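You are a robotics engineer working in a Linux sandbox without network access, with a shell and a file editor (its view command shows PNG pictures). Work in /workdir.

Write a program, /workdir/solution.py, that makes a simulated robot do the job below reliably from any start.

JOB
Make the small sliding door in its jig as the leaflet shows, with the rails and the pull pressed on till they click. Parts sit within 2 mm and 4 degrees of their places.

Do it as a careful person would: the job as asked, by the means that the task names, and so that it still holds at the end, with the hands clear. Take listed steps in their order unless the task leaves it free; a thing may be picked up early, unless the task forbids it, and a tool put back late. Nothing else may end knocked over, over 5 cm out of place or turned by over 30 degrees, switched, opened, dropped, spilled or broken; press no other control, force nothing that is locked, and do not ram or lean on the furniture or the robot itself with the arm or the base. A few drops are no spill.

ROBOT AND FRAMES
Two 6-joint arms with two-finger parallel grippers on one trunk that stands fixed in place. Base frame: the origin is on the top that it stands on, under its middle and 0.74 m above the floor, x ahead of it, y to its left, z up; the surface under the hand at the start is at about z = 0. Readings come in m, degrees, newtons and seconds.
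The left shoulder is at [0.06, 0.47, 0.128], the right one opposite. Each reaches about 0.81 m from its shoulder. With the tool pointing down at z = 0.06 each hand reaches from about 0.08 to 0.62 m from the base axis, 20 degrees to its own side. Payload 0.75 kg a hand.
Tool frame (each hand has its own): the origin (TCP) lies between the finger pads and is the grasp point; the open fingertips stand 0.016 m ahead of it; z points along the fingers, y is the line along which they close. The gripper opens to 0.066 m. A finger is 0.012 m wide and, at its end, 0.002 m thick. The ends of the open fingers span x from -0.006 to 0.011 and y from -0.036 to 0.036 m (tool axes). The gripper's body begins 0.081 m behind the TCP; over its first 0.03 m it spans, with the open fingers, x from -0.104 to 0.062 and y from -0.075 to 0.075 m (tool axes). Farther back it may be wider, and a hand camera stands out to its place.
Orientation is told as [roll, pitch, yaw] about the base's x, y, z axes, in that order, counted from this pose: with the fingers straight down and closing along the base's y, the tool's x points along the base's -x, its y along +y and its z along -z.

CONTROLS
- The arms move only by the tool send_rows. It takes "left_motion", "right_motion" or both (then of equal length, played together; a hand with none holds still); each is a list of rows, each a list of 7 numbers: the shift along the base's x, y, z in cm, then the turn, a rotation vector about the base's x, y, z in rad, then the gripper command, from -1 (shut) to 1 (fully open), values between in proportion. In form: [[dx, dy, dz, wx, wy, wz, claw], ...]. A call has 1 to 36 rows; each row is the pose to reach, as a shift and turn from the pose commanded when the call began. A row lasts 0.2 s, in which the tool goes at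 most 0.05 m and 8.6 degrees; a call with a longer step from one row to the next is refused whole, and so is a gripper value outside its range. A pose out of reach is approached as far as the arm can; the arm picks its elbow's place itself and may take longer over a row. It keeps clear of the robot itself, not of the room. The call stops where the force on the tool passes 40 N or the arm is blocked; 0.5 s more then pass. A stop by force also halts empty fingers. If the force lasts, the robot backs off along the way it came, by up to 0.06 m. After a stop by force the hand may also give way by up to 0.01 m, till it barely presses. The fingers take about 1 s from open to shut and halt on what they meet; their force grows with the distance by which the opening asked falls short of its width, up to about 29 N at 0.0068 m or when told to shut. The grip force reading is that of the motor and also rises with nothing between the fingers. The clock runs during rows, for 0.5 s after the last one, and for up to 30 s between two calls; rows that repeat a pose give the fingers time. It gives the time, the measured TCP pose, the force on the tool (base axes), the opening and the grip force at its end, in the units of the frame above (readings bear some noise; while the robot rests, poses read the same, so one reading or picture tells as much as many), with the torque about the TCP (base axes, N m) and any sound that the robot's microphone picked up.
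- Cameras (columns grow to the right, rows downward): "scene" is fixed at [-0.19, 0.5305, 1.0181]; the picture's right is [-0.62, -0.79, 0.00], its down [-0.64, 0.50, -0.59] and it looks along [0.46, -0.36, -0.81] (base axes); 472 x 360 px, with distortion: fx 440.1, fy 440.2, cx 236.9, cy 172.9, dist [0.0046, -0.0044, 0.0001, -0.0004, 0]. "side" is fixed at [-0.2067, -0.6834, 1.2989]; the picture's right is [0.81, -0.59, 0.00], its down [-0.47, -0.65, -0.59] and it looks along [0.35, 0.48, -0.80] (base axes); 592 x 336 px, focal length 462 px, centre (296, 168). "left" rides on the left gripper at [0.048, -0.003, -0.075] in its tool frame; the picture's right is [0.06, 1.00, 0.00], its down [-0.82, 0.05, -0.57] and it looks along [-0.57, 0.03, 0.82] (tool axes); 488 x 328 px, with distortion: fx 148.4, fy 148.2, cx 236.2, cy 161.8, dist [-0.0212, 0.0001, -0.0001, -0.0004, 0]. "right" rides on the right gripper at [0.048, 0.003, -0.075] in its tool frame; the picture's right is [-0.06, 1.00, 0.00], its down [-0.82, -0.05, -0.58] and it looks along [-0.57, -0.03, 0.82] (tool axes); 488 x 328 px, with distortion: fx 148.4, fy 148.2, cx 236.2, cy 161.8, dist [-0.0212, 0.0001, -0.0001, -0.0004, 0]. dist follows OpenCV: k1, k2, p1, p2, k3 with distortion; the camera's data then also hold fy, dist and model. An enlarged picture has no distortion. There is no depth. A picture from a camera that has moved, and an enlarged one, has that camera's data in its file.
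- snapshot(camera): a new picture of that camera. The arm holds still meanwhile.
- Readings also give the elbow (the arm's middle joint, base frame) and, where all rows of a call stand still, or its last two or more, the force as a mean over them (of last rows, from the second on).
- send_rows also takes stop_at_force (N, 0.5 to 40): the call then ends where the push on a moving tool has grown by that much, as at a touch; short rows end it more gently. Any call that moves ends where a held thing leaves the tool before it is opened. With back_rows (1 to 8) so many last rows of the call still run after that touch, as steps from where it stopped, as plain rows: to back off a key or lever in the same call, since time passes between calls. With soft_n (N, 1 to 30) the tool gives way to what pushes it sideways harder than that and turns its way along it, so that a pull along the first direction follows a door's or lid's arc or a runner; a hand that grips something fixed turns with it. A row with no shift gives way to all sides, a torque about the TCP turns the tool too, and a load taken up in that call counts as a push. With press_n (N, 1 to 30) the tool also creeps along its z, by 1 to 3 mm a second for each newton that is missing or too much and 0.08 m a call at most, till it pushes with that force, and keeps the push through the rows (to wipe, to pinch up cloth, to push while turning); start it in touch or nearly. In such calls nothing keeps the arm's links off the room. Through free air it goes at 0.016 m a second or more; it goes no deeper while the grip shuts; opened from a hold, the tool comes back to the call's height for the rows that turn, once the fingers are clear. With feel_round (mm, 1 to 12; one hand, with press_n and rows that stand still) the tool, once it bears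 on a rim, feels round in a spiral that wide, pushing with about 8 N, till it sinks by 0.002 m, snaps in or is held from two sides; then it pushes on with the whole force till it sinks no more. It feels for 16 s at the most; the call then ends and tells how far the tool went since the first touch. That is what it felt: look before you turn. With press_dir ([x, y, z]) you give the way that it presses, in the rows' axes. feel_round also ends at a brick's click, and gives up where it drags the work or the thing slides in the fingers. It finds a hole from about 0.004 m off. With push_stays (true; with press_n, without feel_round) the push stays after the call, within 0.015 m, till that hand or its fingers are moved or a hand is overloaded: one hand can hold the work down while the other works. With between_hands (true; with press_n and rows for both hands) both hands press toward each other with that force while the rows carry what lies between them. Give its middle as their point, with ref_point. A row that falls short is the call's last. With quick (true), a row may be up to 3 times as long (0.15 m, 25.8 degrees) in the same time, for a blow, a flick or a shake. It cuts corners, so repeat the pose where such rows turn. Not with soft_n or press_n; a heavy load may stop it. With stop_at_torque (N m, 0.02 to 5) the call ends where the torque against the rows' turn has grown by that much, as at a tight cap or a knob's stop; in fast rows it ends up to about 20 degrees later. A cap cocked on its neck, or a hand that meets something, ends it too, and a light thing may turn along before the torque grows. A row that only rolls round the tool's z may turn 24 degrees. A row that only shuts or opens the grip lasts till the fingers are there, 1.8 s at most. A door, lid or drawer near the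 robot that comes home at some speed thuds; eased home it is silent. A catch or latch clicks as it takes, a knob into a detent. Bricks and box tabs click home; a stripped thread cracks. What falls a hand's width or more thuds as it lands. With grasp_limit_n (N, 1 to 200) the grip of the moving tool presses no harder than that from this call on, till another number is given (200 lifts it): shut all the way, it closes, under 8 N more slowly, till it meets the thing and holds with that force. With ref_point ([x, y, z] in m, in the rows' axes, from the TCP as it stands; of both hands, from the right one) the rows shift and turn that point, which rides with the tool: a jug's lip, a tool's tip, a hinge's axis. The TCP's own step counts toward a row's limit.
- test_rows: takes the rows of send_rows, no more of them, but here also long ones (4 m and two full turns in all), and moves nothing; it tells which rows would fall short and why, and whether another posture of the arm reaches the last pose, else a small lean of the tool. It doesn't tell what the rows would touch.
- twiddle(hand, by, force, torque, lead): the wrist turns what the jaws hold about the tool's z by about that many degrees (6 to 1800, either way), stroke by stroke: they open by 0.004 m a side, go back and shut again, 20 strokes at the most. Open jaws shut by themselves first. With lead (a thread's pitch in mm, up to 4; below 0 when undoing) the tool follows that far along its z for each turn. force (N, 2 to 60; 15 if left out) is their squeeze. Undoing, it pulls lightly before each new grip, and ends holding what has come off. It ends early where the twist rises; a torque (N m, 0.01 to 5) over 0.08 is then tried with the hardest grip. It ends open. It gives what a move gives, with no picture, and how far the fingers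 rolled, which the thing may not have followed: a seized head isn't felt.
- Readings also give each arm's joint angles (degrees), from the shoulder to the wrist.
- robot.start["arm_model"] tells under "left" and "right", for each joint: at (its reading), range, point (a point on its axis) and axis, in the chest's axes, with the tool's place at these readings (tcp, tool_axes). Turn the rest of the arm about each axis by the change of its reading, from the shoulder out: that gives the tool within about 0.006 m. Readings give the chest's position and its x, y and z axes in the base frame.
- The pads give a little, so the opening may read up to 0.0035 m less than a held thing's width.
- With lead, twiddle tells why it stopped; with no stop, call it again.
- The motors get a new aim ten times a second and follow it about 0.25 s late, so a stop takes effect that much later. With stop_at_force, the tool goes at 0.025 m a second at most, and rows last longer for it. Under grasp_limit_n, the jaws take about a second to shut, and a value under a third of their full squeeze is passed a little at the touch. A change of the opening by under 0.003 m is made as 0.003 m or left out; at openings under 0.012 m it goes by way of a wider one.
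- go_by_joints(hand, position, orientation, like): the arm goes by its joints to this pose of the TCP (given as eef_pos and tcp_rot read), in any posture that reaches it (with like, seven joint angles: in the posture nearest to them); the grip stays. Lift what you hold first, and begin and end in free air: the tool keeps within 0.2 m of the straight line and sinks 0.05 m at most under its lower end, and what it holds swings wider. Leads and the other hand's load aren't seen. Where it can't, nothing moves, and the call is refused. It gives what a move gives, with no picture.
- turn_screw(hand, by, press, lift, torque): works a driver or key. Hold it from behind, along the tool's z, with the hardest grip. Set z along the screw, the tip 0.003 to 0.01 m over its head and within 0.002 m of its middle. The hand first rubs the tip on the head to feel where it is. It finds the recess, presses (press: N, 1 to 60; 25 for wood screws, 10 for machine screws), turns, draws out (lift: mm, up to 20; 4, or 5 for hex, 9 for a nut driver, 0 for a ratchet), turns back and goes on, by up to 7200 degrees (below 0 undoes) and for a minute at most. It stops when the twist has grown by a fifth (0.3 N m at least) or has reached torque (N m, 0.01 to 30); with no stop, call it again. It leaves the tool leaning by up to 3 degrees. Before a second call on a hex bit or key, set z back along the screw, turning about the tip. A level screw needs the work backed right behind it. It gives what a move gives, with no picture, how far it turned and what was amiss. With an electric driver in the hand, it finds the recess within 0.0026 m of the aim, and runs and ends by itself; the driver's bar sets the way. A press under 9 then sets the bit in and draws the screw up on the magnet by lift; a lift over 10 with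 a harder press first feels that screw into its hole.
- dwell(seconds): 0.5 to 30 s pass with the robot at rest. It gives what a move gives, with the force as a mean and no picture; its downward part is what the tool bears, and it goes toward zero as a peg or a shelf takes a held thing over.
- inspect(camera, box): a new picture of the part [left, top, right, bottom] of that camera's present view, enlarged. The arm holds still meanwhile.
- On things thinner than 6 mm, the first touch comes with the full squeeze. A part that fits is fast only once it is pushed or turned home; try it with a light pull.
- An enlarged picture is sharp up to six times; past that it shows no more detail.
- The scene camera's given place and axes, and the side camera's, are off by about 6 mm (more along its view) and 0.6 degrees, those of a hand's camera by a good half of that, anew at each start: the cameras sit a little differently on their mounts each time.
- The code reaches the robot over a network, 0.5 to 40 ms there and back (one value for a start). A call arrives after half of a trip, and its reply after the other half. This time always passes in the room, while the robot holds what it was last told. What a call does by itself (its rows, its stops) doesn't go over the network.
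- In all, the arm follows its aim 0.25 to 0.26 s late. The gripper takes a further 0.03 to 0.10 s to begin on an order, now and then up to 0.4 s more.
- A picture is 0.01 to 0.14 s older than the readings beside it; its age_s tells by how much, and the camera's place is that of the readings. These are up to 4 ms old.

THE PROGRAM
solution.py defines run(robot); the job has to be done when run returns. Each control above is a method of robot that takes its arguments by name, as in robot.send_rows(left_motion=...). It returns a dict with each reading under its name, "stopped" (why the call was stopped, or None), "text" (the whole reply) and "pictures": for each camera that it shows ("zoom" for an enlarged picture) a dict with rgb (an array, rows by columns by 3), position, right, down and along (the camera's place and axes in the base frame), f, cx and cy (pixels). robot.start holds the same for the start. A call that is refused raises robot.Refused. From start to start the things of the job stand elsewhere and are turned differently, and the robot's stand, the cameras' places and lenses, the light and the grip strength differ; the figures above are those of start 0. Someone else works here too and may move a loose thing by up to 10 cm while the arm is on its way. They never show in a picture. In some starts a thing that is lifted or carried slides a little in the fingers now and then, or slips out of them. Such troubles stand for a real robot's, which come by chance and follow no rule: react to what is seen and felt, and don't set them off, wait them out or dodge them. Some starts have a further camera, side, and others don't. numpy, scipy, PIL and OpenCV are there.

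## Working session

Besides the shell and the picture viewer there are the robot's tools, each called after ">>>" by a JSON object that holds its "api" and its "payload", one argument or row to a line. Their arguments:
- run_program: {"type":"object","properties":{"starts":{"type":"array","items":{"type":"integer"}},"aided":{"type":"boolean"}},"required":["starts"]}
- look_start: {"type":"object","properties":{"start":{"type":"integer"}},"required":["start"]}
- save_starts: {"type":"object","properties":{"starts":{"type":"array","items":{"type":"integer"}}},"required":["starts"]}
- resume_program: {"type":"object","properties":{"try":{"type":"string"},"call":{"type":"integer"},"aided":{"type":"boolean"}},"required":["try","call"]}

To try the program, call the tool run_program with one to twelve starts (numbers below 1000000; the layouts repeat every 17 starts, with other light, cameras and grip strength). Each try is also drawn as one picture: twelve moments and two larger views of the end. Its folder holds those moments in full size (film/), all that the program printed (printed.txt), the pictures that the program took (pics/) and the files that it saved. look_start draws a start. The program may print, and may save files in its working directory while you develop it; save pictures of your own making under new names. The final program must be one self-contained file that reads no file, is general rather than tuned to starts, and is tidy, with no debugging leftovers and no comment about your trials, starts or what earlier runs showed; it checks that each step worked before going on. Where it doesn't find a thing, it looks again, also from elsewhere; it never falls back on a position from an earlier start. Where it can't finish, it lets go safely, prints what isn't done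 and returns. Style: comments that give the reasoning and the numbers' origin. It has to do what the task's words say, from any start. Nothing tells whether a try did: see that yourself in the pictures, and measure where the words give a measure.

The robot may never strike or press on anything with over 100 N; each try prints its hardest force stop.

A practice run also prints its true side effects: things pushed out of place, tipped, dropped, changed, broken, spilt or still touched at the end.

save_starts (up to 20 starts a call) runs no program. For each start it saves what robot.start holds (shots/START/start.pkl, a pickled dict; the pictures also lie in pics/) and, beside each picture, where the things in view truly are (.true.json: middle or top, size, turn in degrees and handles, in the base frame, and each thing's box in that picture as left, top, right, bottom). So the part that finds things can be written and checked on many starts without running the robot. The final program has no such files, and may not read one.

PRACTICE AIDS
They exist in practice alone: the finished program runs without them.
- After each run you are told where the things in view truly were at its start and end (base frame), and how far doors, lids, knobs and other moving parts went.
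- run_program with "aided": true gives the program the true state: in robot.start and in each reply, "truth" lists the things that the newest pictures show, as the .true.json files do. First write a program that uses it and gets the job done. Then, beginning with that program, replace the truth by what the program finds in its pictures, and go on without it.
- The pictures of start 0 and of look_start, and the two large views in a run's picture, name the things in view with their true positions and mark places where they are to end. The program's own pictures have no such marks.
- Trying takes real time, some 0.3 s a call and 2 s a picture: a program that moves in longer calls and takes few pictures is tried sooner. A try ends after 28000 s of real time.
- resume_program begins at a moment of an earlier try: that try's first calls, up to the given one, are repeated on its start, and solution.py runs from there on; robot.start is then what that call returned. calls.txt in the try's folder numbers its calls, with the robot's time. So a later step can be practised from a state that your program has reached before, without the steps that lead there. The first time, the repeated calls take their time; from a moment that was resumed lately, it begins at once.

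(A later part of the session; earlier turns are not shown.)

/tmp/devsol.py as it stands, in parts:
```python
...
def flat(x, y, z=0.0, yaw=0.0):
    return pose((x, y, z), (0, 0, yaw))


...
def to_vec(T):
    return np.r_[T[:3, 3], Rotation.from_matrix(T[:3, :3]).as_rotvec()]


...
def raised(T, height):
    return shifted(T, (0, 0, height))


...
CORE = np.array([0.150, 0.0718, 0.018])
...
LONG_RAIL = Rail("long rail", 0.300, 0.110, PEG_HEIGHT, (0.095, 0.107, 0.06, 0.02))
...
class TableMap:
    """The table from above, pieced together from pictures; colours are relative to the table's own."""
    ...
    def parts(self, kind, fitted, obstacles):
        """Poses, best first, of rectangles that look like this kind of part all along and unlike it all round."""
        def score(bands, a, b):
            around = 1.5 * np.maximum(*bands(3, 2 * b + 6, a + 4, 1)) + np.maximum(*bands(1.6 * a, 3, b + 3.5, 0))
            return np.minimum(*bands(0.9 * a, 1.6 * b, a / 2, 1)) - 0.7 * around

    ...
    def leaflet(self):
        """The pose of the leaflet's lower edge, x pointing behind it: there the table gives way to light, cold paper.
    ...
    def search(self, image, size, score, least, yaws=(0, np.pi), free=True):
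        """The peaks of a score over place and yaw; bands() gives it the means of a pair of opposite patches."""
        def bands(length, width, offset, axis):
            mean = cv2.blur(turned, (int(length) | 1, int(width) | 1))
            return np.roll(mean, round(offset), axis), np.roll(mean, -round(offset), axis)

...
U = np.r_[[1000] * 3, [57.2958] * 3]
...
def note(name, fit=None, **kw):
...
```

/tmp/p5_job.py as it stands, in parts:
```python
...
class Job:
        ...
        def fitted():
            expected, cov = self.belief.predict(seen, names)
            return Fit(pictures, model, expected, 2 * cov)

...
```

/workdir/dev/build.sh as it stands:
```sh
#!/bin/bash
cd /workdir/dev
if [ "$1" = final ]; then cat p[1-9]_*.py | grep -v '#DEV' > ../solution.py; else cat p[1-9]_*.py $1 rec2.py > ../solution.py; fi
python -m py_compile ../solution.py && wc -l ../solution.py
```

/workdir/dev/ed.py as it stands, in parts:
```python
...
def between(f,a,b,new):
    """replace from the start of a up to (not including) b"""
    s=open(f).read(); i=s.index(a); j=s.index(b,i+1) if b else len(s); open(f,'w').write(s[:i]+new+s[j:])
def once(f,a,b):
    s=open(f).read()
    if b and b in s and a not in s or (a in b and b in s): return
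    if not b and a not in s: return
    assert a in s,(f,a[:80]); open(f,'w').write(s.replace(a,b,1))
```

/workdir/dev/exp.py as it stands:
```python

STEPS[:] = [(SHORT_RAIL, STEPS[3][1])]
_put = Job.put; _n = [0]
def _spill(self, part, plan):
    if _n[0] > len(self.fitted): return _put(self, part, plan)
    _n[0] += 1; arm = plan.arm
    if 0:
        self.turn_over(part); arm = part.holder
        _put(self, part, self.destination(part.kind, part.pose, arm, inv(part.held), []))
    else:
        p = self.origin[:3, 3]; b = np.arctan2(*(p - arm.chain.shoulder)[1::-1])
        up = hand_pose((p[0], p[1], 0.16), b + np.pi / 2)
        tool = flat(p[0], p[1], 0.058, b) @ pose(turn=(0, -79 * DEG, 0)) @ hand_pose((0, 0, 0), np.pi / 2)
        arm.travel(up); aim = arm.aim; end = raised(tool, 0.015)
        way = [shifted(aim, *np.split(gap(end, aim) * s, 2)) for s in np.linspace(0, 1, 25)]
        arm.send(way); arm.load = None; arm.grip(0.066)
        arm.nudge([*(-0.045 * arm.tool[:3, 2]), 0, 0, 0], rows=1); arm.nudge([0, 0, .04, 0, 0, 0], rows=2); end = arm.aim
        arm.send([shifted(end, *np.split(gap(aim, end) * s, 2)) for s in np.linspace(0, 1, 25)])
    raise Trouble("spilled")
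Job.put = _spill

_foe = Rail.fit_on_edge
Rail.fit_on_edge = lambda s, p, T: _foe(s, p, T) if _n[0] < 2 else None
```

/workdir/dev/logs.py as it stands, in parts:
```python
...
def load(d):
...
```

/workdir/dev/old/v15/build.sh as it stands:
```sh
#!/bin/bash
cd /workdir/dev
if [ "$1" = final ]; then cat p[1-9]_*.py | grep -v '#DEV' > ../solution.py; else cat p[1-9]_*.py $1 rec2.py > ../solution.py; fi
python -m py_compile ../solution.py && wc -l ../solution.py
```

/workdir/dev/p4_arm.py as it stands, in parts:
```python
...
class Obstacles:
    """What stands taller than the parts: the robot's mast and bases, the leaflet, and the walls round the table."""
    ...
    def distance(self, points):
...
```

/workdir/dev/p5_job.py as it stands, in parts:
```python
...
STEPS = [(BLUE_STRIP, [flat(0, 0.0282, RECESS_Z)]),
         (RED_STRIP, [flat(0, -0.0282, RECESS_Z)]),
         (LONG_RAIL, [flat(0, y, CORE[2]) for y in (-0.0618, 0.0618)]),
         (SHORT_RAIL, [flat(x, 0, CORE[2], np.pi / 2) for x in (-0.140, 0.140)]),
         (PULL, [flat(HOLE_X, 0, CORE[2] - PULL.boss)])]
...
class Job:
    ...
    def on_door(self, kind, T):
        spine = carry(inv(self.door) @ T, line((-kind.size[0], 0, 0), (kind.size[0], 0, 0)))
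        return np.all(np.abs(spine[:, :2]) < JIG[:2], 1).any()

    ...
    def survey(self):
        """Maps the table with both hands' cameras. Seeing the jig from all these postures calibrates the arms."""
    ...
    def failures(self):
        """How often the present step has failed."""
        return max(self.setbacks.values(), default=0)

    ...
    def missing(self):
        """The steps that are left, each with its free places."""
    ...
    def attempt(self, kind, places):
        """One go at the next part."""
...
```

```bash
cd /workdir/dev; cat mkresume.py | cut -c1-260; echo ----; cat exp3.py | cut -c1-200; echo ---; cat replay.py | cut -c1-260; grep " seen \| leaflet " ../runs/040_start182/log.txt | cut -c1-260
```

```text
"""python mkresume.py RUN CALL exp.py : builds solution.py = job code + state before CALL + experiment(job, robot)"""
import sys,pickle,base64,zlib,subprocess,numpy as np
run,call,exp=sys.argv[1],int(sys.argv[2]),sys.argv[3]
f=open('/workdir/runs/'+run.replace('_','_start')+'/log.pkl','rb');c=-1;claw={'left':1.,'right':1.}
while c<call:
    n,k,r=pickle.load(f)
    if n=='note:state': state=k
    if n.startswith('note'): continue
    c+=1
    if n=='start': start=r
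    if n=='send_rows':
        for s in claw:
            if s+'_motion' in k: claw[s]=k[s+'_motion'][-1][6]
for p in start['pictures'].values(): p['rgb']=np.zeros((2,2,3),np.uint8)
state={k:v for k,v in state.items() if k!='now'}
blob=base64.b64encode(zlib.compress(pickle.dumps((start,state,claw)))).decode()
open('/tmp/resume_part.py','w').write(f'''
import base64 as _b, zlib as _z, pickle as _p, types as _t
def run(robot):
    start, k, claw = _p.loads(_z.decompress(_b.b64decode("{blob}")))
    now = robot.start; robot.start = start
    job = Job(robot); K = {{q.name: q for q in KINDS}}
    job.anchor = k['anchor']; job.fitted = [(K[a], T) for a, T in k['fitted']]
    part = k['part'] and Part(job.belief, K[k['part'][0]], k['part'][1], np.eye(6))
    job.belief.mean, job.belief.cov = dict(k['mean']), k['cov'].copy()
    for arm in job.arms:
        arm.now = Posture(arm.side, arm.chain, now); arm.aim = arm.now.read; arm.claw = claw[arm.side]
        arm.parked = arm.side != k['side']
        if not arm.parked:
            active = arm
            if part and k['part'][2]: part.holder, arm.load = arm, part
    experiment(job, active, part, robot)
'''+open(exp).read())
subprocess.run(['bash','build.sh','/tmp/resume_part.py'])
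----

def experiment(job, arm, part, robot):
    arm.load = None
    job.upset.add(job.missing()[0][0])
    while job.missing() and max(job.setbacks.values(), default=0) < 5:
        job.attempt(*job.missing()[0])
    print(job.missing() and "Not done" or "done")
---
"""replays the recorded replies of a run to the present code (good as long as the calls match)"""
import os,sys,types,pickle
from logs import *
def module():
    os.makedirs('/tmp/rp',exist_ok=True);cwd=os.getcwd();os.chdir('/tmp/rp')
    m=types.ModuleType('sol');exec(compile(open('/tmp/devsol.py').read(),'/tmp/devsol.py','exec'),m.__dict__);return m
class End(Exception): pass
class Robot:
    class Refused(Exception): pass
    def __init__(s,run,stop=None):
        s.L=[x for x in load('/workdir/runs/'+run.replace('_','_start')) if not x[0].startswith('note')];s.start=s.L[0][2];s.i=0;s.stop=stop
    def __getattr__(s,name):
        def call(**kw):
            s.i+=1
            if s.i>=len(s.L) or s.L[s.i][0]!=name or (s.stop and s.i>s.stop): raise End(f'call {s.i} {name}')
            return s.L[s.i][2]
        return call
c30 p16 t45 leaflet at=[426.0 -39.0 0.0 0.0 0.0 17.3] door=[286.1 -29.8 0.0 0.0 0.0 90.3]
c30 p16 t45 seen kind=blue strip at=[99.6 273.0 -360.0 87.0]
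c103 p37 t101 seen kind=red strip at=[88.1 231.0 333.0 93.0]
c243 p65 t223 seen kind=long rail at=[99.4 303.0 345.0 96.0]/[90.5 99.0 240.0 66.0]/[35.4 51.0 87.0 84.0]/[32.9 111.0 -30.0 93.0]/[31.6 420.0 -426.0 66.0]
c385 p81 t339 seen kind=long rail at=[90.5 99.0 240.0 66.0]/[35.4 51.0 87.0 84.0]/[32.9 111.0 -30.0 93.0]/[31.6 420.0 -426.0 66.0]/[25.7 51.0 567.0 153.0]
c478 p96 t422 seen kind=short rail at=[98.7 111.0 -27.0 95.3]/[95.9 423.0 -426.0 63.5]/[31.5 372.0 117.0 100.6]/[31.5 609.0 615.0 169.4]/[26.6 -9.0 -624.0 0.0]
c560 p111 t493 seen kind=short rail at=[98.7 111.0 -27.0 95.3]/[31.5 372.0 117.0 100.6]/[31.5 609.0 615.0 169.4]/[26.6 -9.0 -624.0 0.0]/[25.0 108.0 609.0 148.2]
c742 p141 t652 seen kind=pull at=[81.2 66.0 -285.0 83.1]
c969 p184 t875 leaflet at=[426.0 -36.0 0.0 0.0 0.0 16.0] door=[286.3 -31.2 0.0 0.0 0.0 90.3]
```

```bash
cd /workdir/dev; cat > exp5.py <<'E'

def experiment(job, arm, part, robot):
    job.fitted = job.fitted[:2] + [(LONG_RAIL, STEPS[2][1][1])]
    job.upset.add(LONG_RAIL)
    for n in range(5):
        job.survey()
        found = job.table.parts(LONG_RAIL, [(o, job.door @ p) for o, p in job.fitted], job.obstacles)
        note('seen', kind='long rail', at=[np.r_[s * 100, to_vec(T)[[0, 1, 5]] * U[[0, 1, 5]]] for s, T in found])
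        _p.dump([(vars(p), c) for p, c in job.table.views], open(f'views{n}.pkl', 'wb'))
E
python mkresume.py 040_182 395 exp5.py 2>&1 | cut -c1-200
```

```text
1978 ../solution.py
```

>>> {"api": "resume_program", "payload": {
  "try": "039_start182",
  "call": 402,
  "aided": true
}}

```text
start 182: the program ran to its end; ended at 583 s after 131 calls; force stops 0; side effects: none; picture: runs/041_start182/film.png
truly, at the start (base frame, m): red blossom strip middle [0.225, 0.326, 0.018], turned -88.0 degrees; blue wave strip middle [0.266, -0.359, 0.018], turned -95.0 degrees; long black rail middle [0.303, 0.35, 0.006], turned -85.0 degrees; short black rail middle [0.104, -0.028, 0.006], turned -175.0 degrees; long black rail middle [0.093, 0.246, 0.006], turned -113.0 degrees; short black rail middle [0.419, -0.428, 0.006], turned -27.0 degrees; brass pull middle [0.058, -0.286, 0.007], turned 7.0 degrees; strip rest middle [0.266, -0.359, 0.008], turned -94.0 degrees; strip rest middle [0.225, 0.326, 0.008], turned -90.0 degrees
truly, at the end (base frame, m): red blossom strip middle [0.309, -0.03, 0.016], turned -90.0 degrees; blue wave strip middle [0.252, -0.031, 0.016], turned -90.0 degrees; long black rail middle [0.218, -0.03, 0.024], turned -90.0 degrees; short black rail middle [0.104, -0.028, 0.006], turned -175.0 degrees; long black rail middle [0.052, 0.208, 0.006], turned -114.0 degrees; short black rail middle [0.419, -0.428, 0.006], turned -27.0 degrees; brass pull middle [0.058, -0.286, 0.007], turned 7.0 degrees; strip rest middle [0.266, -0.359, 0.008], turned -94.0 degrees; strip rest middle [0.225, 0.326, 0.008], turned -90.0 degrees; door leaflet middle [0.519, -0.008, 0.133], turned -74.0 degrees; sliding door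 core middle [0.28, -0.031, 0.015], turned -90.0 degrees
```

```bash
cd /workdir/dev; cp old/solution_v15_final.py ../solution.py; grep " seen " ../runs/041_start182/log.txt | cut -c1-260; python - <<'E'
import numpy as np,cv2,glob
fs=sorted(glob.glob('/workdir/runs/041_start182/map*.npy'),key=lambda f:int(f.split('map')[1][:-4]))
rows=[]
for f in fs:
    c=np.load(f).astype(np.float32); r,g,b=c
    dark, cold = (0.8 - np.maximum(r, g)) / 0.3, (b / (r + 0.01) - 1.1) / 0.15
    l=np.clip(np.minimum(np.maximum(dark, cold), (0.7 - np.abs(b - r)) / 0.3),0,1)
    rows.append(np.vstack([np.clip(np.dstack([b,g,r])*170,0,255),np.dstack([l]*3)*255]).astype(np.uint8))
cv2.imwrite('/tmp/m0.png',cv2.resize(np.hstack(rows),None,fx=1.2,fy=1.2))
E
```

```text
c27 p12 t397 seen kind=long rail at=[33.2 111.0 -27.0 99.0]/[33.1 420.0 -423.0 63.0]/[28.3 63.0 210.0 63.0]
c53 p24 t444 seen kind=long rail at=[43.1 63.0 213.0 63.0]/[33.2 111.0 -27.0 99.0]/[33.2 420.0 -423.0 63.0]/[29.7 -39.0 -489.0 96.0]
c79 p36 t490 seen kind=long rail at=[33.6 111.0 -27.0 96.0]/[31.8 420.0 -423.0 63.0]/[27.1 81.0 606.0 168.0]/[25.3 66.0 567.0 30.0]
c105 p48 t537 seen kind=long rail at=[32.3 420.0 -423.0 63.0]/[31.9 111.0 -27.0 96.0]/[27.1 -33.0 492.0 81.0]
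c131 p60 t583 seen kind=long rail at=[33.6 111.0 -27.0 99.0]/[32.6 420.0 -423.0 63.0]/[32.6 60.0 207.0 63.0]/[27.1 -36.0 -477.0 84.0]
```

View /tmp/m0.png

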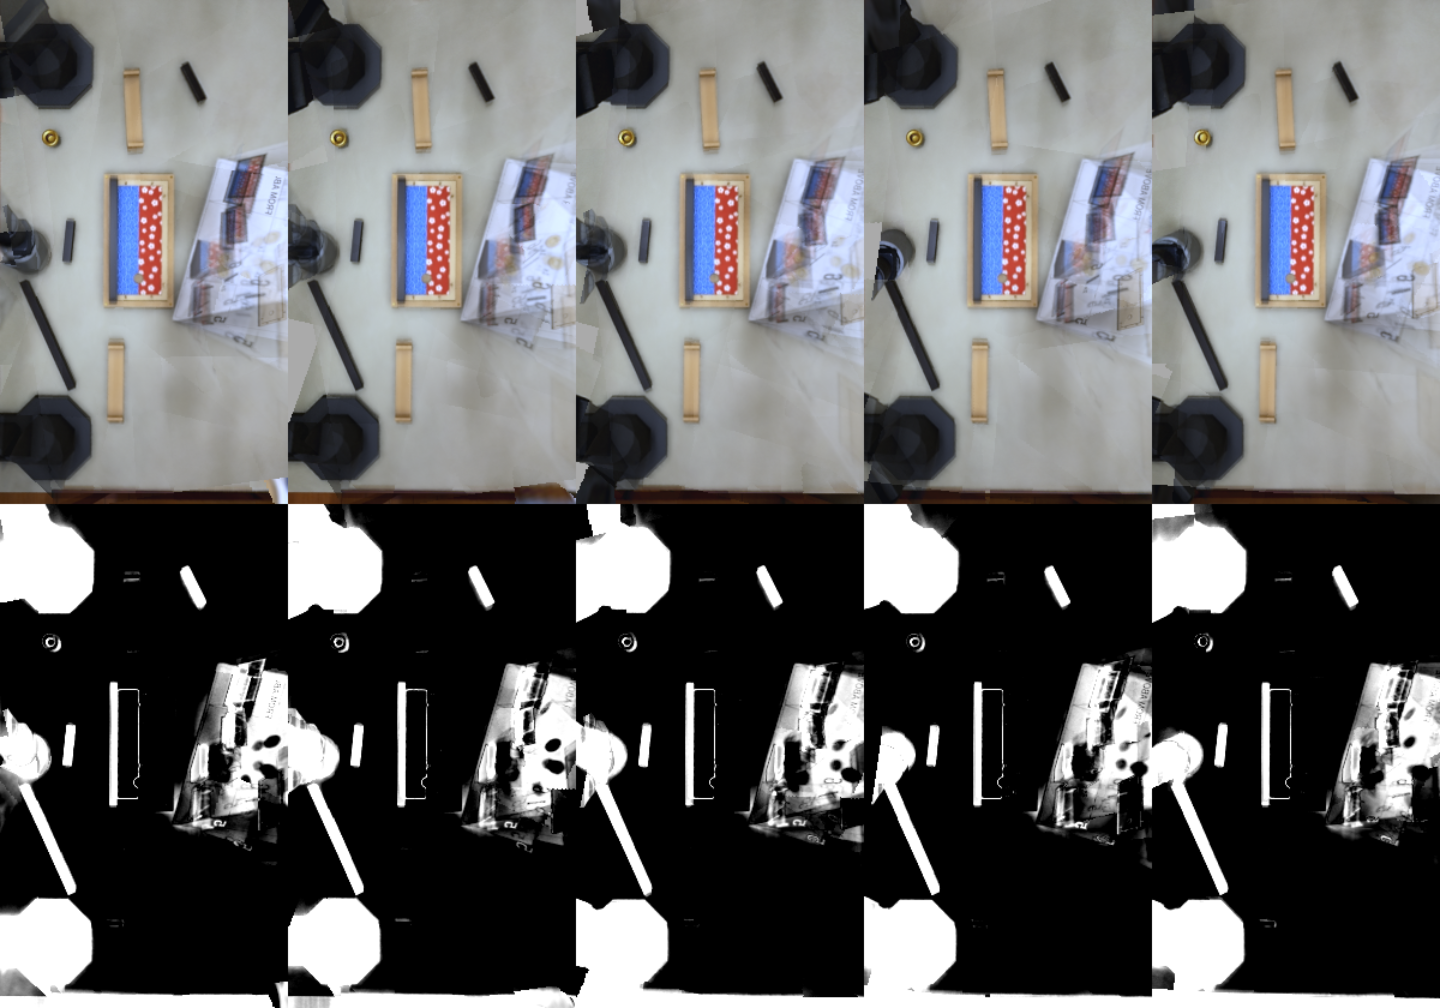

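```bash
cd /workdir/dev; cat ed.py; cat dev.sh; bash dev.sh; export OMP_NUM_THREADS=1; time python mapchk.py 030 2>&1 | cut -c1-330
```

```text
def sub(f,a,b,n=1):
    s=open(f).read(); assert a in s,(f,a); open(f,'w').write(s.replace(a,b) if n==0 else s.replace(a,b,n))
def between(f,a,b,new):
    """replace from the start of a up to (not including) b"""
    s=open(f).read(); i=s.index(a); j=s.index(b,i+1) if b else len(s); open(f,'w').write(s[:i]+new+s[j:])
def once(f,a,b):
    s=open(f).read()
    if b and b in s and a not in s or (a in b and b in s): return
    if not b and a not in s: return
    assert a in s,(f,a[:80]); open(f,'w').write(s.replace(a,b,1))
#!/bin/bash
cd /workdir/dev; cat p[1-9]_*.py rec2.py > /tmp/devsol.py
Traceback (most recent call last):
  File "/workdir/dev/mapchk.py", line 19, in <module>
    R.start=start;j=m.Job(R);j.obstacles.leaflets=t.leaflet()
                    ~~~~~^^^
  File "/tmp/devsol.py", line 1241, in __init__
    self.arms = [Arm(robot, side, self.belief, self.obstacles) for side in ("right", "left")]
                 ~~~^^^^^^^^^^^^^^^^^^^^^^^^^^^^^^^^^^^^^^^^^^
  File "/tmp/devsol.py", line 892, in __init__
    self.chain.mount = inv(self.now.read) @ Picture(robot.start["pictures"][side]).given
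                                                    ~~~~~~~~~~~~~~~~~~~~~~~^^^^^^
KeyError: 'right'
real	0m51.808s
user	0m45.455s
sys	0m9.413s
```

```bash
cd /workdir/dev; export OMP_NUM_THREADS=1; cat > mapchk2.py <<'E'
"""scores of true and false candidates on the first map of each run; argv: module file"""
import sys,os,types,glob,pickle,collections,numpy as np
os.makedirs('/tmp/rp',exist_ok=True);os.chdir('/tmp/rp')
m=types.ModuleType('sol');exec(compile(open(sys.argv[1]).read(),sys.argv[1],'exec'),m.__dict__)
S=collections.defaultdict(lambda:([],[]))
def table(f):
    t=m.TableMap.__new__(m.TableMap);x,y=(np.arange(a,b,t.CELL) for a,b in zip(t.LOW,t.HIGH));t.points=np.stack(np.meshgrid(x,y,[.014]),-1)[:,:,0].astype(np.float32)
    t.colours=np.load(f).astype(np.float32);t.taken=[]
    o=m.Obstacles();o.bases=[np.array([.06,s*.47,.128]) for s in(1,-1)];o.leaflets=t.leaflet();return t,o
for f in sorted(glob.glob('/workdir/runs/041_start182/map*.npy')):
    t,o=table(f);print([(round(float(s),2),np.round(T[:2,3]*1000).astype(int).tolist()) for s,T in t.parts(m.LONG_RAIL,[],o)])
for d in sorted(glob.glob('/workdir/runs/03[0-6]*')):
    fs=sorted(glob.glob(d+'/map*.npy'),key=lambda f:int(f.split('map')[1][:-4]))
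    if not fs or not os.path.exists(d+'/log.pkl'): continue
    f=open(d+'/log.pkl','rb');truth={}
    for i in range(45):
        n,k,r=pickle.load(f)
        if i==0: start=r
        for q in (r.get('truth') or []) if isinstance(r,dict) else []:
            if 'centre' in q: truth[q['name'],tuple(np.round(q['centre'],2))]=q
    if not truth or start['time']>1: continue
    t,o=table(fs[0])
    for kind in m.KINDS:
        true=[np.array(q['centre'][:2]) for (n,_),q in truth.items() if all(w in n for w in kind.name.split())]
        longs=[(m.LONG_RAIL,m.flat(*q['centre'][:2],0,q['yaw']*m.DEG)) for (n,_),q in truth.items() if 'long' in n] if kind is m.SHORT_RAIL else []
        found=t.parts(kind,longs,o)
        for p in true: S[kind.name][0].append((round(max([s for s,T in found if np.linalg.norm(T[:2,3]-p)<.03]+[0]),2),d[-3:]))
        S[kind.name][1].extend((round(s,2),d[-3:],np.round(T[:2,3]*1000).astype(int).tolist()) for s,T in found if all(np.linalg.norm(T[:2,3]-p)>.03 for p in true))
for k,(a,b) in S.items(): print(k,len(a),'worst true',*[f'{s}:{r}' for s,r in sorted(a)[:5]],'| false',len(b),*[f'{s}:{r}:{p}' for s,r,p in sorted(b)[::-1][:7]])
E
cat old/v15/p[1-9]_*.py rec2.py > /tmp/devsol_old.py
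python - <<'E'
from ed import *
once('p2_shapes.py','''        # Neither the robot nor a drawing on the leaflet is a part.
        return self.search(image, kind.size, score, 0.25, free=obstacles.distance(self.points) > 0.01)
''','''        # Neither the robot nor the leaflet is a part, nor may they count as more of a part that ends against them.
        free = obstacles.free(self.points)
        return self.search(image * free, kind.size, score, 0.25, free=free)
''')
once('p4_arm.py','''    def room(self, tools, balls):''','''    def free(self, points):
        """Which points of the table lie open; the bases stand on flat plates with a radius of 11 cm."""
        plates = [np.linalg.norm((points - base)[..., :2], axis=-1) - 0.11 for base in self.bases]
        return np.min([self.distance(points), *plates], 0) > 0.015

    def room(self, tools, balls):''')
E
bash dev.sh; (python mapchk2.py /tmp/devsol_old.py > /tmp/a.txt 2>&1 &  python mapchk2.py /tmp/devsol.py > /tmp/b.txt 2>&1; wait); cut -c1-300 /tmp/a.txt /tmp/b.txt
```

```text
[(0.97, [225, -33]), (0.32, [420, -423]), (0.32, [111, -27]), (0.27, [-33, 492])]
[(0.96, [225, -33]), (0.34, [111, -27]), (0.33, [420, -423]), (0.33, [60, 207]), (0.27, [-36, -477])]
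[(0.96, [225, -33]), (0.33, [111, -27]), (0.33, [420, -423]), (0.28, [63, 210])]
[(0.96, [225, -33]), (0.43, [63, 213]), (0.33, [111, -27]), (0.33, [420, -423]), (0.3, [-39, -489])]
[(0.98, [225, -33]), (0.34, [111, -27]), (0.32, [420, -423]), (0.27, [81, 606]), (0.25, [66, 567])]
blue strip 60 worst true 0.99:103 0.99:121 0.99:122 0.99:125 0.99:129 | false 0
red strip 60 worst true 0.77:173 0.78:132 0.79:124 0.79:124 0.8:134 | false 0
long rail 120 worst true 0.6:153 0.65:160 0.69:143 0.73:126 0.77:118 | false 177 0.66:145:[144, -219] 0.66:128:[141, -216] 0.63:162:[141, -216] 0.62:157:[201, -279] 0.59:125:[135, 219] 0.59:123:[198, -285] 0.58:174:[201, -288]
short rail 120 worst true 0.4:134 0.4:134 0.5:151 0.51:168 0.6:117 | false 172 0.63:132:[-12, -618] 0.61:150:[-15, 615] 0.56:168:[-18, 612] 0.55:152:[-12, 618] 0.53:133:[-15, 618] 0.52:134:[-15, 612] 0.51:134:[-15, 615]
pull 60 worst true 0.42:117 0.54:134 0.54:134 0.55:155 0.57:151 | false 25 0.46:174:[12, -588] 0.39:158:[18, 588] 0.37:143:[9, -582] 0.37:135:[15, -591] 0.36:118:[12, -594] 0.35:154:[12, 585] 0.35:124:[18, 588]
[(0.99, [57, 198]), (0.97, [225, -33]), (0.34, [84, 609]), (0.32, [420, -423]), (0.32, [111, -27])]
[(0.97, [60, 204]), (0.96, [225, -33]), (0.34, [111, -27]), (0.33, [420, -423]), (0.31, [27, 606])]
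[(0.96, [60, 201]), (0.96, [225, -33]), (0.33, [111, -27]), (0.33, [420, -423]), (0.25, [93, -60])]
[(0.96, [225, -33]), (0.95, [60, 201]), (0.33, [111, -27]), (0.33, [420, -423]), (0.26, [90, -60])]
[(0.98, [225, -33]), (0.95, [60, 201]), (0.35, [81, 606]), (0.34, [111, -27]), (0.32, [420, -423])]
blue strip 60 worst true 0.99:103 0.99:121 0.99:122 0.99:125 0.99:129 | false 0
red strip 60 worst true 0.77:173 0.78:132 0.79:124 0.8:124 0.8:134 | false 0
long rail 120 worst true 0.6:153 0.77:118 0.78:152 0.8:140 0.82:135 | false 180 0.66:145:[144, -219] 0.66:128:[141, -216] 0.63:162:[141, -216] 0.62:157:[201, -279] 0.59:125:[135, 219] 0.59:123:[198, -285] 0.58:174:[201, -288]
short rail 120 worst true 0.74:134 0.75:134 0.8:154 0.81:142 0.82:136 | false 180 0.75:150:[-15, 612] 0.71:132:[-9, -615] 0.67:168:[-18, 609] 0.67:152:[-6, 612] 0.66:134:[-12, 612] 0.64:173:[-6, -612] 0.64:134:[-12, 612]
pull 60 worst true 0.42:117 0.54:134 0.54:134 0.55:155 0.57:151 | false 14 0.33:134:[6, -600] 0.33:123:[-3, -597] 0.32:118:[6, -600] 0.3:151:[6, -600] 0.29:174:[6, -594] 0.29:163:[3, -597] 0.29:158:[12, 594]
```

```bash
cd /workdir/dev; export OMP_NUM_THREADS=1; python - <<'E'
from ed import *
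between('p4_arm.py','    def free(self, points):','    def room(self, tools, balls):','''    def free(self, points):
        """Which points of the table lie open. A base stands on a plate 22 cm wide and hides the corner behind it."""
        free = self.distance(points) > 0.015
        for base in self.bases:
            x, y, _ = np.moveaxis(points - base, -1, 0)
            free &= (np.hypot(x, y) > 0.11 + 0.015) & ((x > 0) | (y * base[1] < 0))
        return free

''')
E
bash dev.sh; sed 's/1.5 \* np.maximum(\*bands(3, 2 \* b + 6, a + 4, 1))/0.85 * np.add(*bands(3, 2 * b + 6, a + 4, 1))/' /tmp/devsol.py > /tmp/devsol_b.py; cmp /tmp/devsol.py /tmp/devsol_b.py; (python mapchk2.py /tmp/devsol.py > /tmp/a.txt 2>&1 &  python mapchk2.py /tmp/devsol_b.py > /tmp/b.txt 2>&1; wait); cut -c1-300 /tmp/a.txt /tmp/b.txt
```

```text
/tmp/devsol.py /tmp/devsol_b.py differ: byte 29227, line 612
[(0.99, [57, 198]), (0.97, [225, -33]), (0.32, [420, -423]), (0.32, [111, -27])]
[(0.97, [60, 204]), (0.96, [225, -33]), (0.34, [111, -27]), (0.33, [420, -423])]
[(0.96, [60, 201]), (0.96, [225, -33]), (0.33, [111, -27]), (0.33, [420, -423]), (0.25, [93, -60])]
[(0.96, [225, -33]), (0.95, [60, 201]), (0.33, [111, -27]), (0.33, [420, -423]), (0.26, [90, -60])]
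[(0.98, [225, -33]), (0.95, [60, 201]), (0.34, [111, -27]), (0.32, [420, -423]), (0.25, [93, -63])]
blue strip 60 worst true 0.99:103 0.99:121 0.99:122 0.99:125 0.99:129 | false 0
red strip 60 worst true 0.77:173 0.78:132 0.79:124 0.8:124 0.8:134 | false 0
long rail 120 worst true 0.6:153 0.77:118 0.78:152 0.8:140 0.82:135 | false 177 0.66:145:[144, -219] 0.66:128:[141, -216] 0.63:162:[141, -216] 0.62:157:[201, -279] 0.59:125:[135, 219] 0.59:123:[198, -285] 0.58:174:[201, -288]
short rail 120 worst true 0.74:134 0.75:134 0.8:154 0.81:142 0.82:136 | false 177 0.56:126:[-48, -387] 0.55:162:[-48, 387] 0.55:145:[-48, 387] 0.55:132:[-48, 387] 0.54:160:[-48, 387] 0.54:158:[-48, -387] 0.54:127:[-48, 384]
pull 60 worst true 0.42:117 0.54:134 0.54:134 0.55:155 0.57:151 | false 1 0.26:169:[366, -612]
[(0.99, [57, 198]), (0.98, [225, -33]), (0.42, [504, 612]), (0.38, [216, 609]), (0.32, [420, -423])]
[(0.97, [57, 198]), (0.97, [225, -33]), (0.45, [516, 615]), (0.34, [201, 609]), (0.34, [111, -27])]
[(0.97, [57, 198]), (0.97, [225, -33]), (0.42, [465, 612]), (0.35, [216, 609]), (0.33, [111, -27])]
[(0.97, [225, -33]), (0.96, [57, 198]), (0.37, [216, 609]), (0.33, [111, -27]), (0.33, [420, -423])]
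[(0.98, [225, -33]), (0.95, [60, 201]), (0.48, [516, 615]), (0.34, [111, -27]), (0.32, [420, -423])]
blue strip 60 worst true 0.99:103 0.99:121 0.99:122 0.99:125 0.99:129 | false 0
red strip 60 worst true 0.78:132 0.78:173 0.79:124 0.8:124 0.8:134 | false 0
long rail 120 worst true 0.67:153 0.78:152 0.8:118 0.8:140 0.82:135 | false 178 0.66:145:[144, -219] 0.66:128:[141, -216] 0.65:125:[513, -621] 0.63:162:[141, -216] 0.62:159:[513, -621] 0.62:157:[201, -279] 0.62:153:[216, -624]
short rail 120 worst true 0.75:134 0.75:134 0.82:136 0.82:142 0.83:125 | false 180 0.66:156:[606, 618] 0.65:125:[603, -624] 0.63:159:[606, -621] 0.62:139:[606, 618] 0.61:173:[606, 618] 0.6:136:[603, -627] 0.58:131:[609, 615]
pull 60 worst true 0.45:117 0.54:134 0.54:134 0.55:155 0.56:151 | false 4 0.29:126:[90, -615] 0.27:169:[366, -612] 0.26:123:[87, -612] 0.26:117:[87, -615]
```

```bash
cd /workdir/dev; export OMP_NUM_THREADS=1; python - <<'E'
from ed import *
once('p2_shapes.py','''            around = 1.5 * np.maximum(*bands(3, 2 * b + 6, a + 4, 1)) + np.maximum(*bands(1.6 * a, 3, b + 3.5, 0))
''','''            ends = np.maximum(*bands(3, 2 * b + 6, a + 4, 1)).clip(0, 0.6)  # capped: it may end against another part
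            around = 1.5 * ends + np.maximum(*bands(1.6 * a, 3, b + 3.5, 0))
''')
once('p5_job.py','''        found = [raised(T, CORE[2] if self.on_door(kind, T) else kind.rest_z) for _, T in found]
''','''        # What scores far less than the best is mostly shadow, and is looked at only after failures.
        found = [raised(T, CORE[2] if self.on_door(kind, T) else kind.rest_z) for score, T in found
                 if score * (1.6 + self.failures) > found[0][0]]
''')
E
bash dev.sh; python mapchk2.py /tmp/devsol.py 2>&1 | cut -c1-300; awk 'length>120 && !/#DEV/' p[1-9]_*.py
```

```text
[(0.99, [57, 198]), (0.97, [225, -33]), (0.32, [420, -423]), (0.32, [111, -27]), (0.26, [513, 612])]
[(0.97, [60, 204]), (0.96, [225, -33]), (0.34, [111, -27]), (0.33, [420, -423]), (0.3, [516, 615])]
[(0.96, [60, 201]), (0.96, [225, -33]), (0.33, [111, -27]), (0.33, [420, -423]), (0.25, [93, -60])]
[(0.96, [225, -33]), (0.95, [60, 201]), (0.33, [111, -27]), (0.33, [420, -423]), (0.26, [90, -60])]
[(0.98, [225, -33]), (0.95, [60, 201]), (0.34, [111, -27]), (0.32, [420, -423]), (0.3, [513, 612])]
blue strip 60 worst true 0.99:103 0.99:121 0.99:122 0.99:125 0.99:129 | false 0
red strip 60 worst true 0.77:173 0.78:132 0.79:124 0.8:124 0.8:134 | false 0
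long rail 120 worst true 0.6:153 0.77:118 0.78:152 0.8:140 0.82:135 | false 178 0.66:145:[144, -219] 0.66:128:[141, -216] 0.63:162:[141, -216] 0.62:157:[201, -279] 0.59:125:[135, 219] 0.59:123:[198, -285] 0.58:174:[201, -288]
short rail 120 worst true 0.74:134 0.75:134 0.8:154 0.81:142 0.82:136 | false 177 0.56:126:[-48, -387] 0.55:162:[-48, 387] 0.55:145:[-48, 387] 0.55:132:[-48, 387] 0.54:160:[-48, 387] 0.54:158:[-48, -387] 0.54:127:[-48, 384]
pull 60 worst true 0.42:117 0.54:134 0.54:134 0.55:155 0.57:151 | false 1 0.26:169:[366, -612]
```

```bash
cd /workdir/dev; cat > exp5.py <<'E'

def experiment(job, arm, part, robot):
    job.fitted = job.fitted[:2] + [(LONG_RAIL, STEPS[2][1][1])]
    job.upset.add(LONG_RAIL); job.setbacks[LONG_RAIL] = 1
    while job.missing()[0][0] is LONG_RAIL and job.failures < 5:
        job.attempt(*job.missing()[0])
    print([k.name for k, _ in job.missing()])
E
python mkresume.py 040_182 395 exp5.py 2>&1 | cut -c1-200
```

```text
1988 ../solution.py
```

>>> {"api": "resume_program", "payload": {
  "try": "039_start182",
  "call": 402,
  "aided": true
}}

```text
start 182: the program ran to its end; ended at 477 s after 120 calls; force stops 0; side effects: none; picture: runs/042_start182/film.png
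truly, at the start (base frame, m): red blossom strip middle [0.225, 0.326, 0.018], turned -88.0 degrees; blue wave strip middle [0.266, -0.359, 0.018], turned -95.0 degrees; long black rail middle [0.303, 0.35, 0.006], turned -85.0 degrees; short black rail middle [0.104, -0.028, 0.006], turned -175.0 degrees; long black rail middle [0.093, 0.246, 0.006], turned -113.0 degrees; short black rail middle [0.419, -0.428, 0.006], turned -27.0 degrees; brass pull middle [0.058, -0.286, 0.007], turned 7.0 degrees; strip rest middle [0.266, -0.359, 0.008], turned -94.0 degrees; strip rest middle [0.225, 0.326, 0.008], turned -90.0 degrees
truly, at the end (base frame, m): red blossom strip middle [0.309, -0.031, 0.016], turned -90.0 degrees; blue wave strip middle [0.252, -0.031, 0.016], turned -90.0 degrees; long black rail middle [0.218, -0.031, 0.024], turned -90.0 degrees; short black rail middle [0.104, -0.028, 0.006], turned -175.0 degrees; long black rail middle [0.342, -0.031, 0.024], turned -90.0 degrees; short black rail middle [0.419, -0.428, 0.006], turned -27.0 degrees; brass pull middle [0.058, -0.286, 0.007], turned 7.0 degrees; sliding door core middle [0.28, -0.031, 0.015], turned -90.0 degrees; door leaflet middle [0.519, -0.008, 0.133], turned -74.0 degrees; strip rest middle [0.266, -0.359, 0.008], turned -94.0 degrees; strip rest middle [0.225, 0.326, 0.008], turned -90.0 degrees
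['short rail', 'pull']
```

```bash
cd /workdir/dev; grep " seen \|TROUBLE\|DONE" ../runs/042_start182/log.txt | cut -c1-200; mkdir -p old/v16; cp p[1-9]_*.py old/v16/; bash build.sh final; cp ../solution.py old/solution_v16_final.py; diff old/solution_v15_final.py ../solution.py
```

```text
c27 p12 t397 seen kind=long rail at=[96.9 60.0 201.0 66.0]/[33.5 420.0 -423.0 63.0]/[33.1 111.0 -27.0 99.0]/[25.3 321.0 609.0 0.0]
c120 p30 t477 DONE kind=long rail T=long:342,-31,24,-90,0
1867 ../solution.py
606c606,607
<             around = 1.5 * np.maximum(*bands(3, 2 * b + 6, a + 4, 1)) + np.maximum(*bands(1.6 * a, 3, b + 3.5, 0))
---
>             ends = np.maximum(*bands(3, 2 * b + 6, a + 4, 1)).clip(0, 0.6)  # capped: it may end against another part
>             around = 1.5 * ends + np.maximum(*bands(1.6 * a, 3, b + 3.5, 0))
613,614c614,616
<         # Neither the robot nor a drawing on the leaflet is a part.
<         return self.search(image, kind.size, score, 0.25, free=obstacles.distance(self.points) > 0.01)
---
>         # Neither the robot nor the leaflet is a part, nor may they count as more of a part that ends against them.
>         free = obstacles.free(self.points)
>         return self.search(image * free, kind.size, score, 0.25, free=free)
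870a873,880
>     def free(self, points):
>         """Which points of the table lie open. A base stands on a plate 22 cm wide and hides the corner behind it."""
>         free = self.distance(points) > 0.015
>         for base in self.bases:
>             x, y, _ = np.moveaxis(points - base, -1, 0)
>             free &= (np.hypot(x, y) > 0.11 + 0.015) & ((x > 0) | (y * base[1] < 0))
>         return free
> 
1418c1428,1430
<         found = [raised(T, CORE[2] if self.on_door(kind, T) else kind.rest_z) for _, T in found]
---
>         # What scores far less than the best is mostly shadow, and is looked at only after failures.
>         found = [raised(T, CORE[2] if self.on_door(kind, T) else kind.rest_z) for score, T in found
>                  if score * (1.6 + self.failures) > found[0][0]]
```

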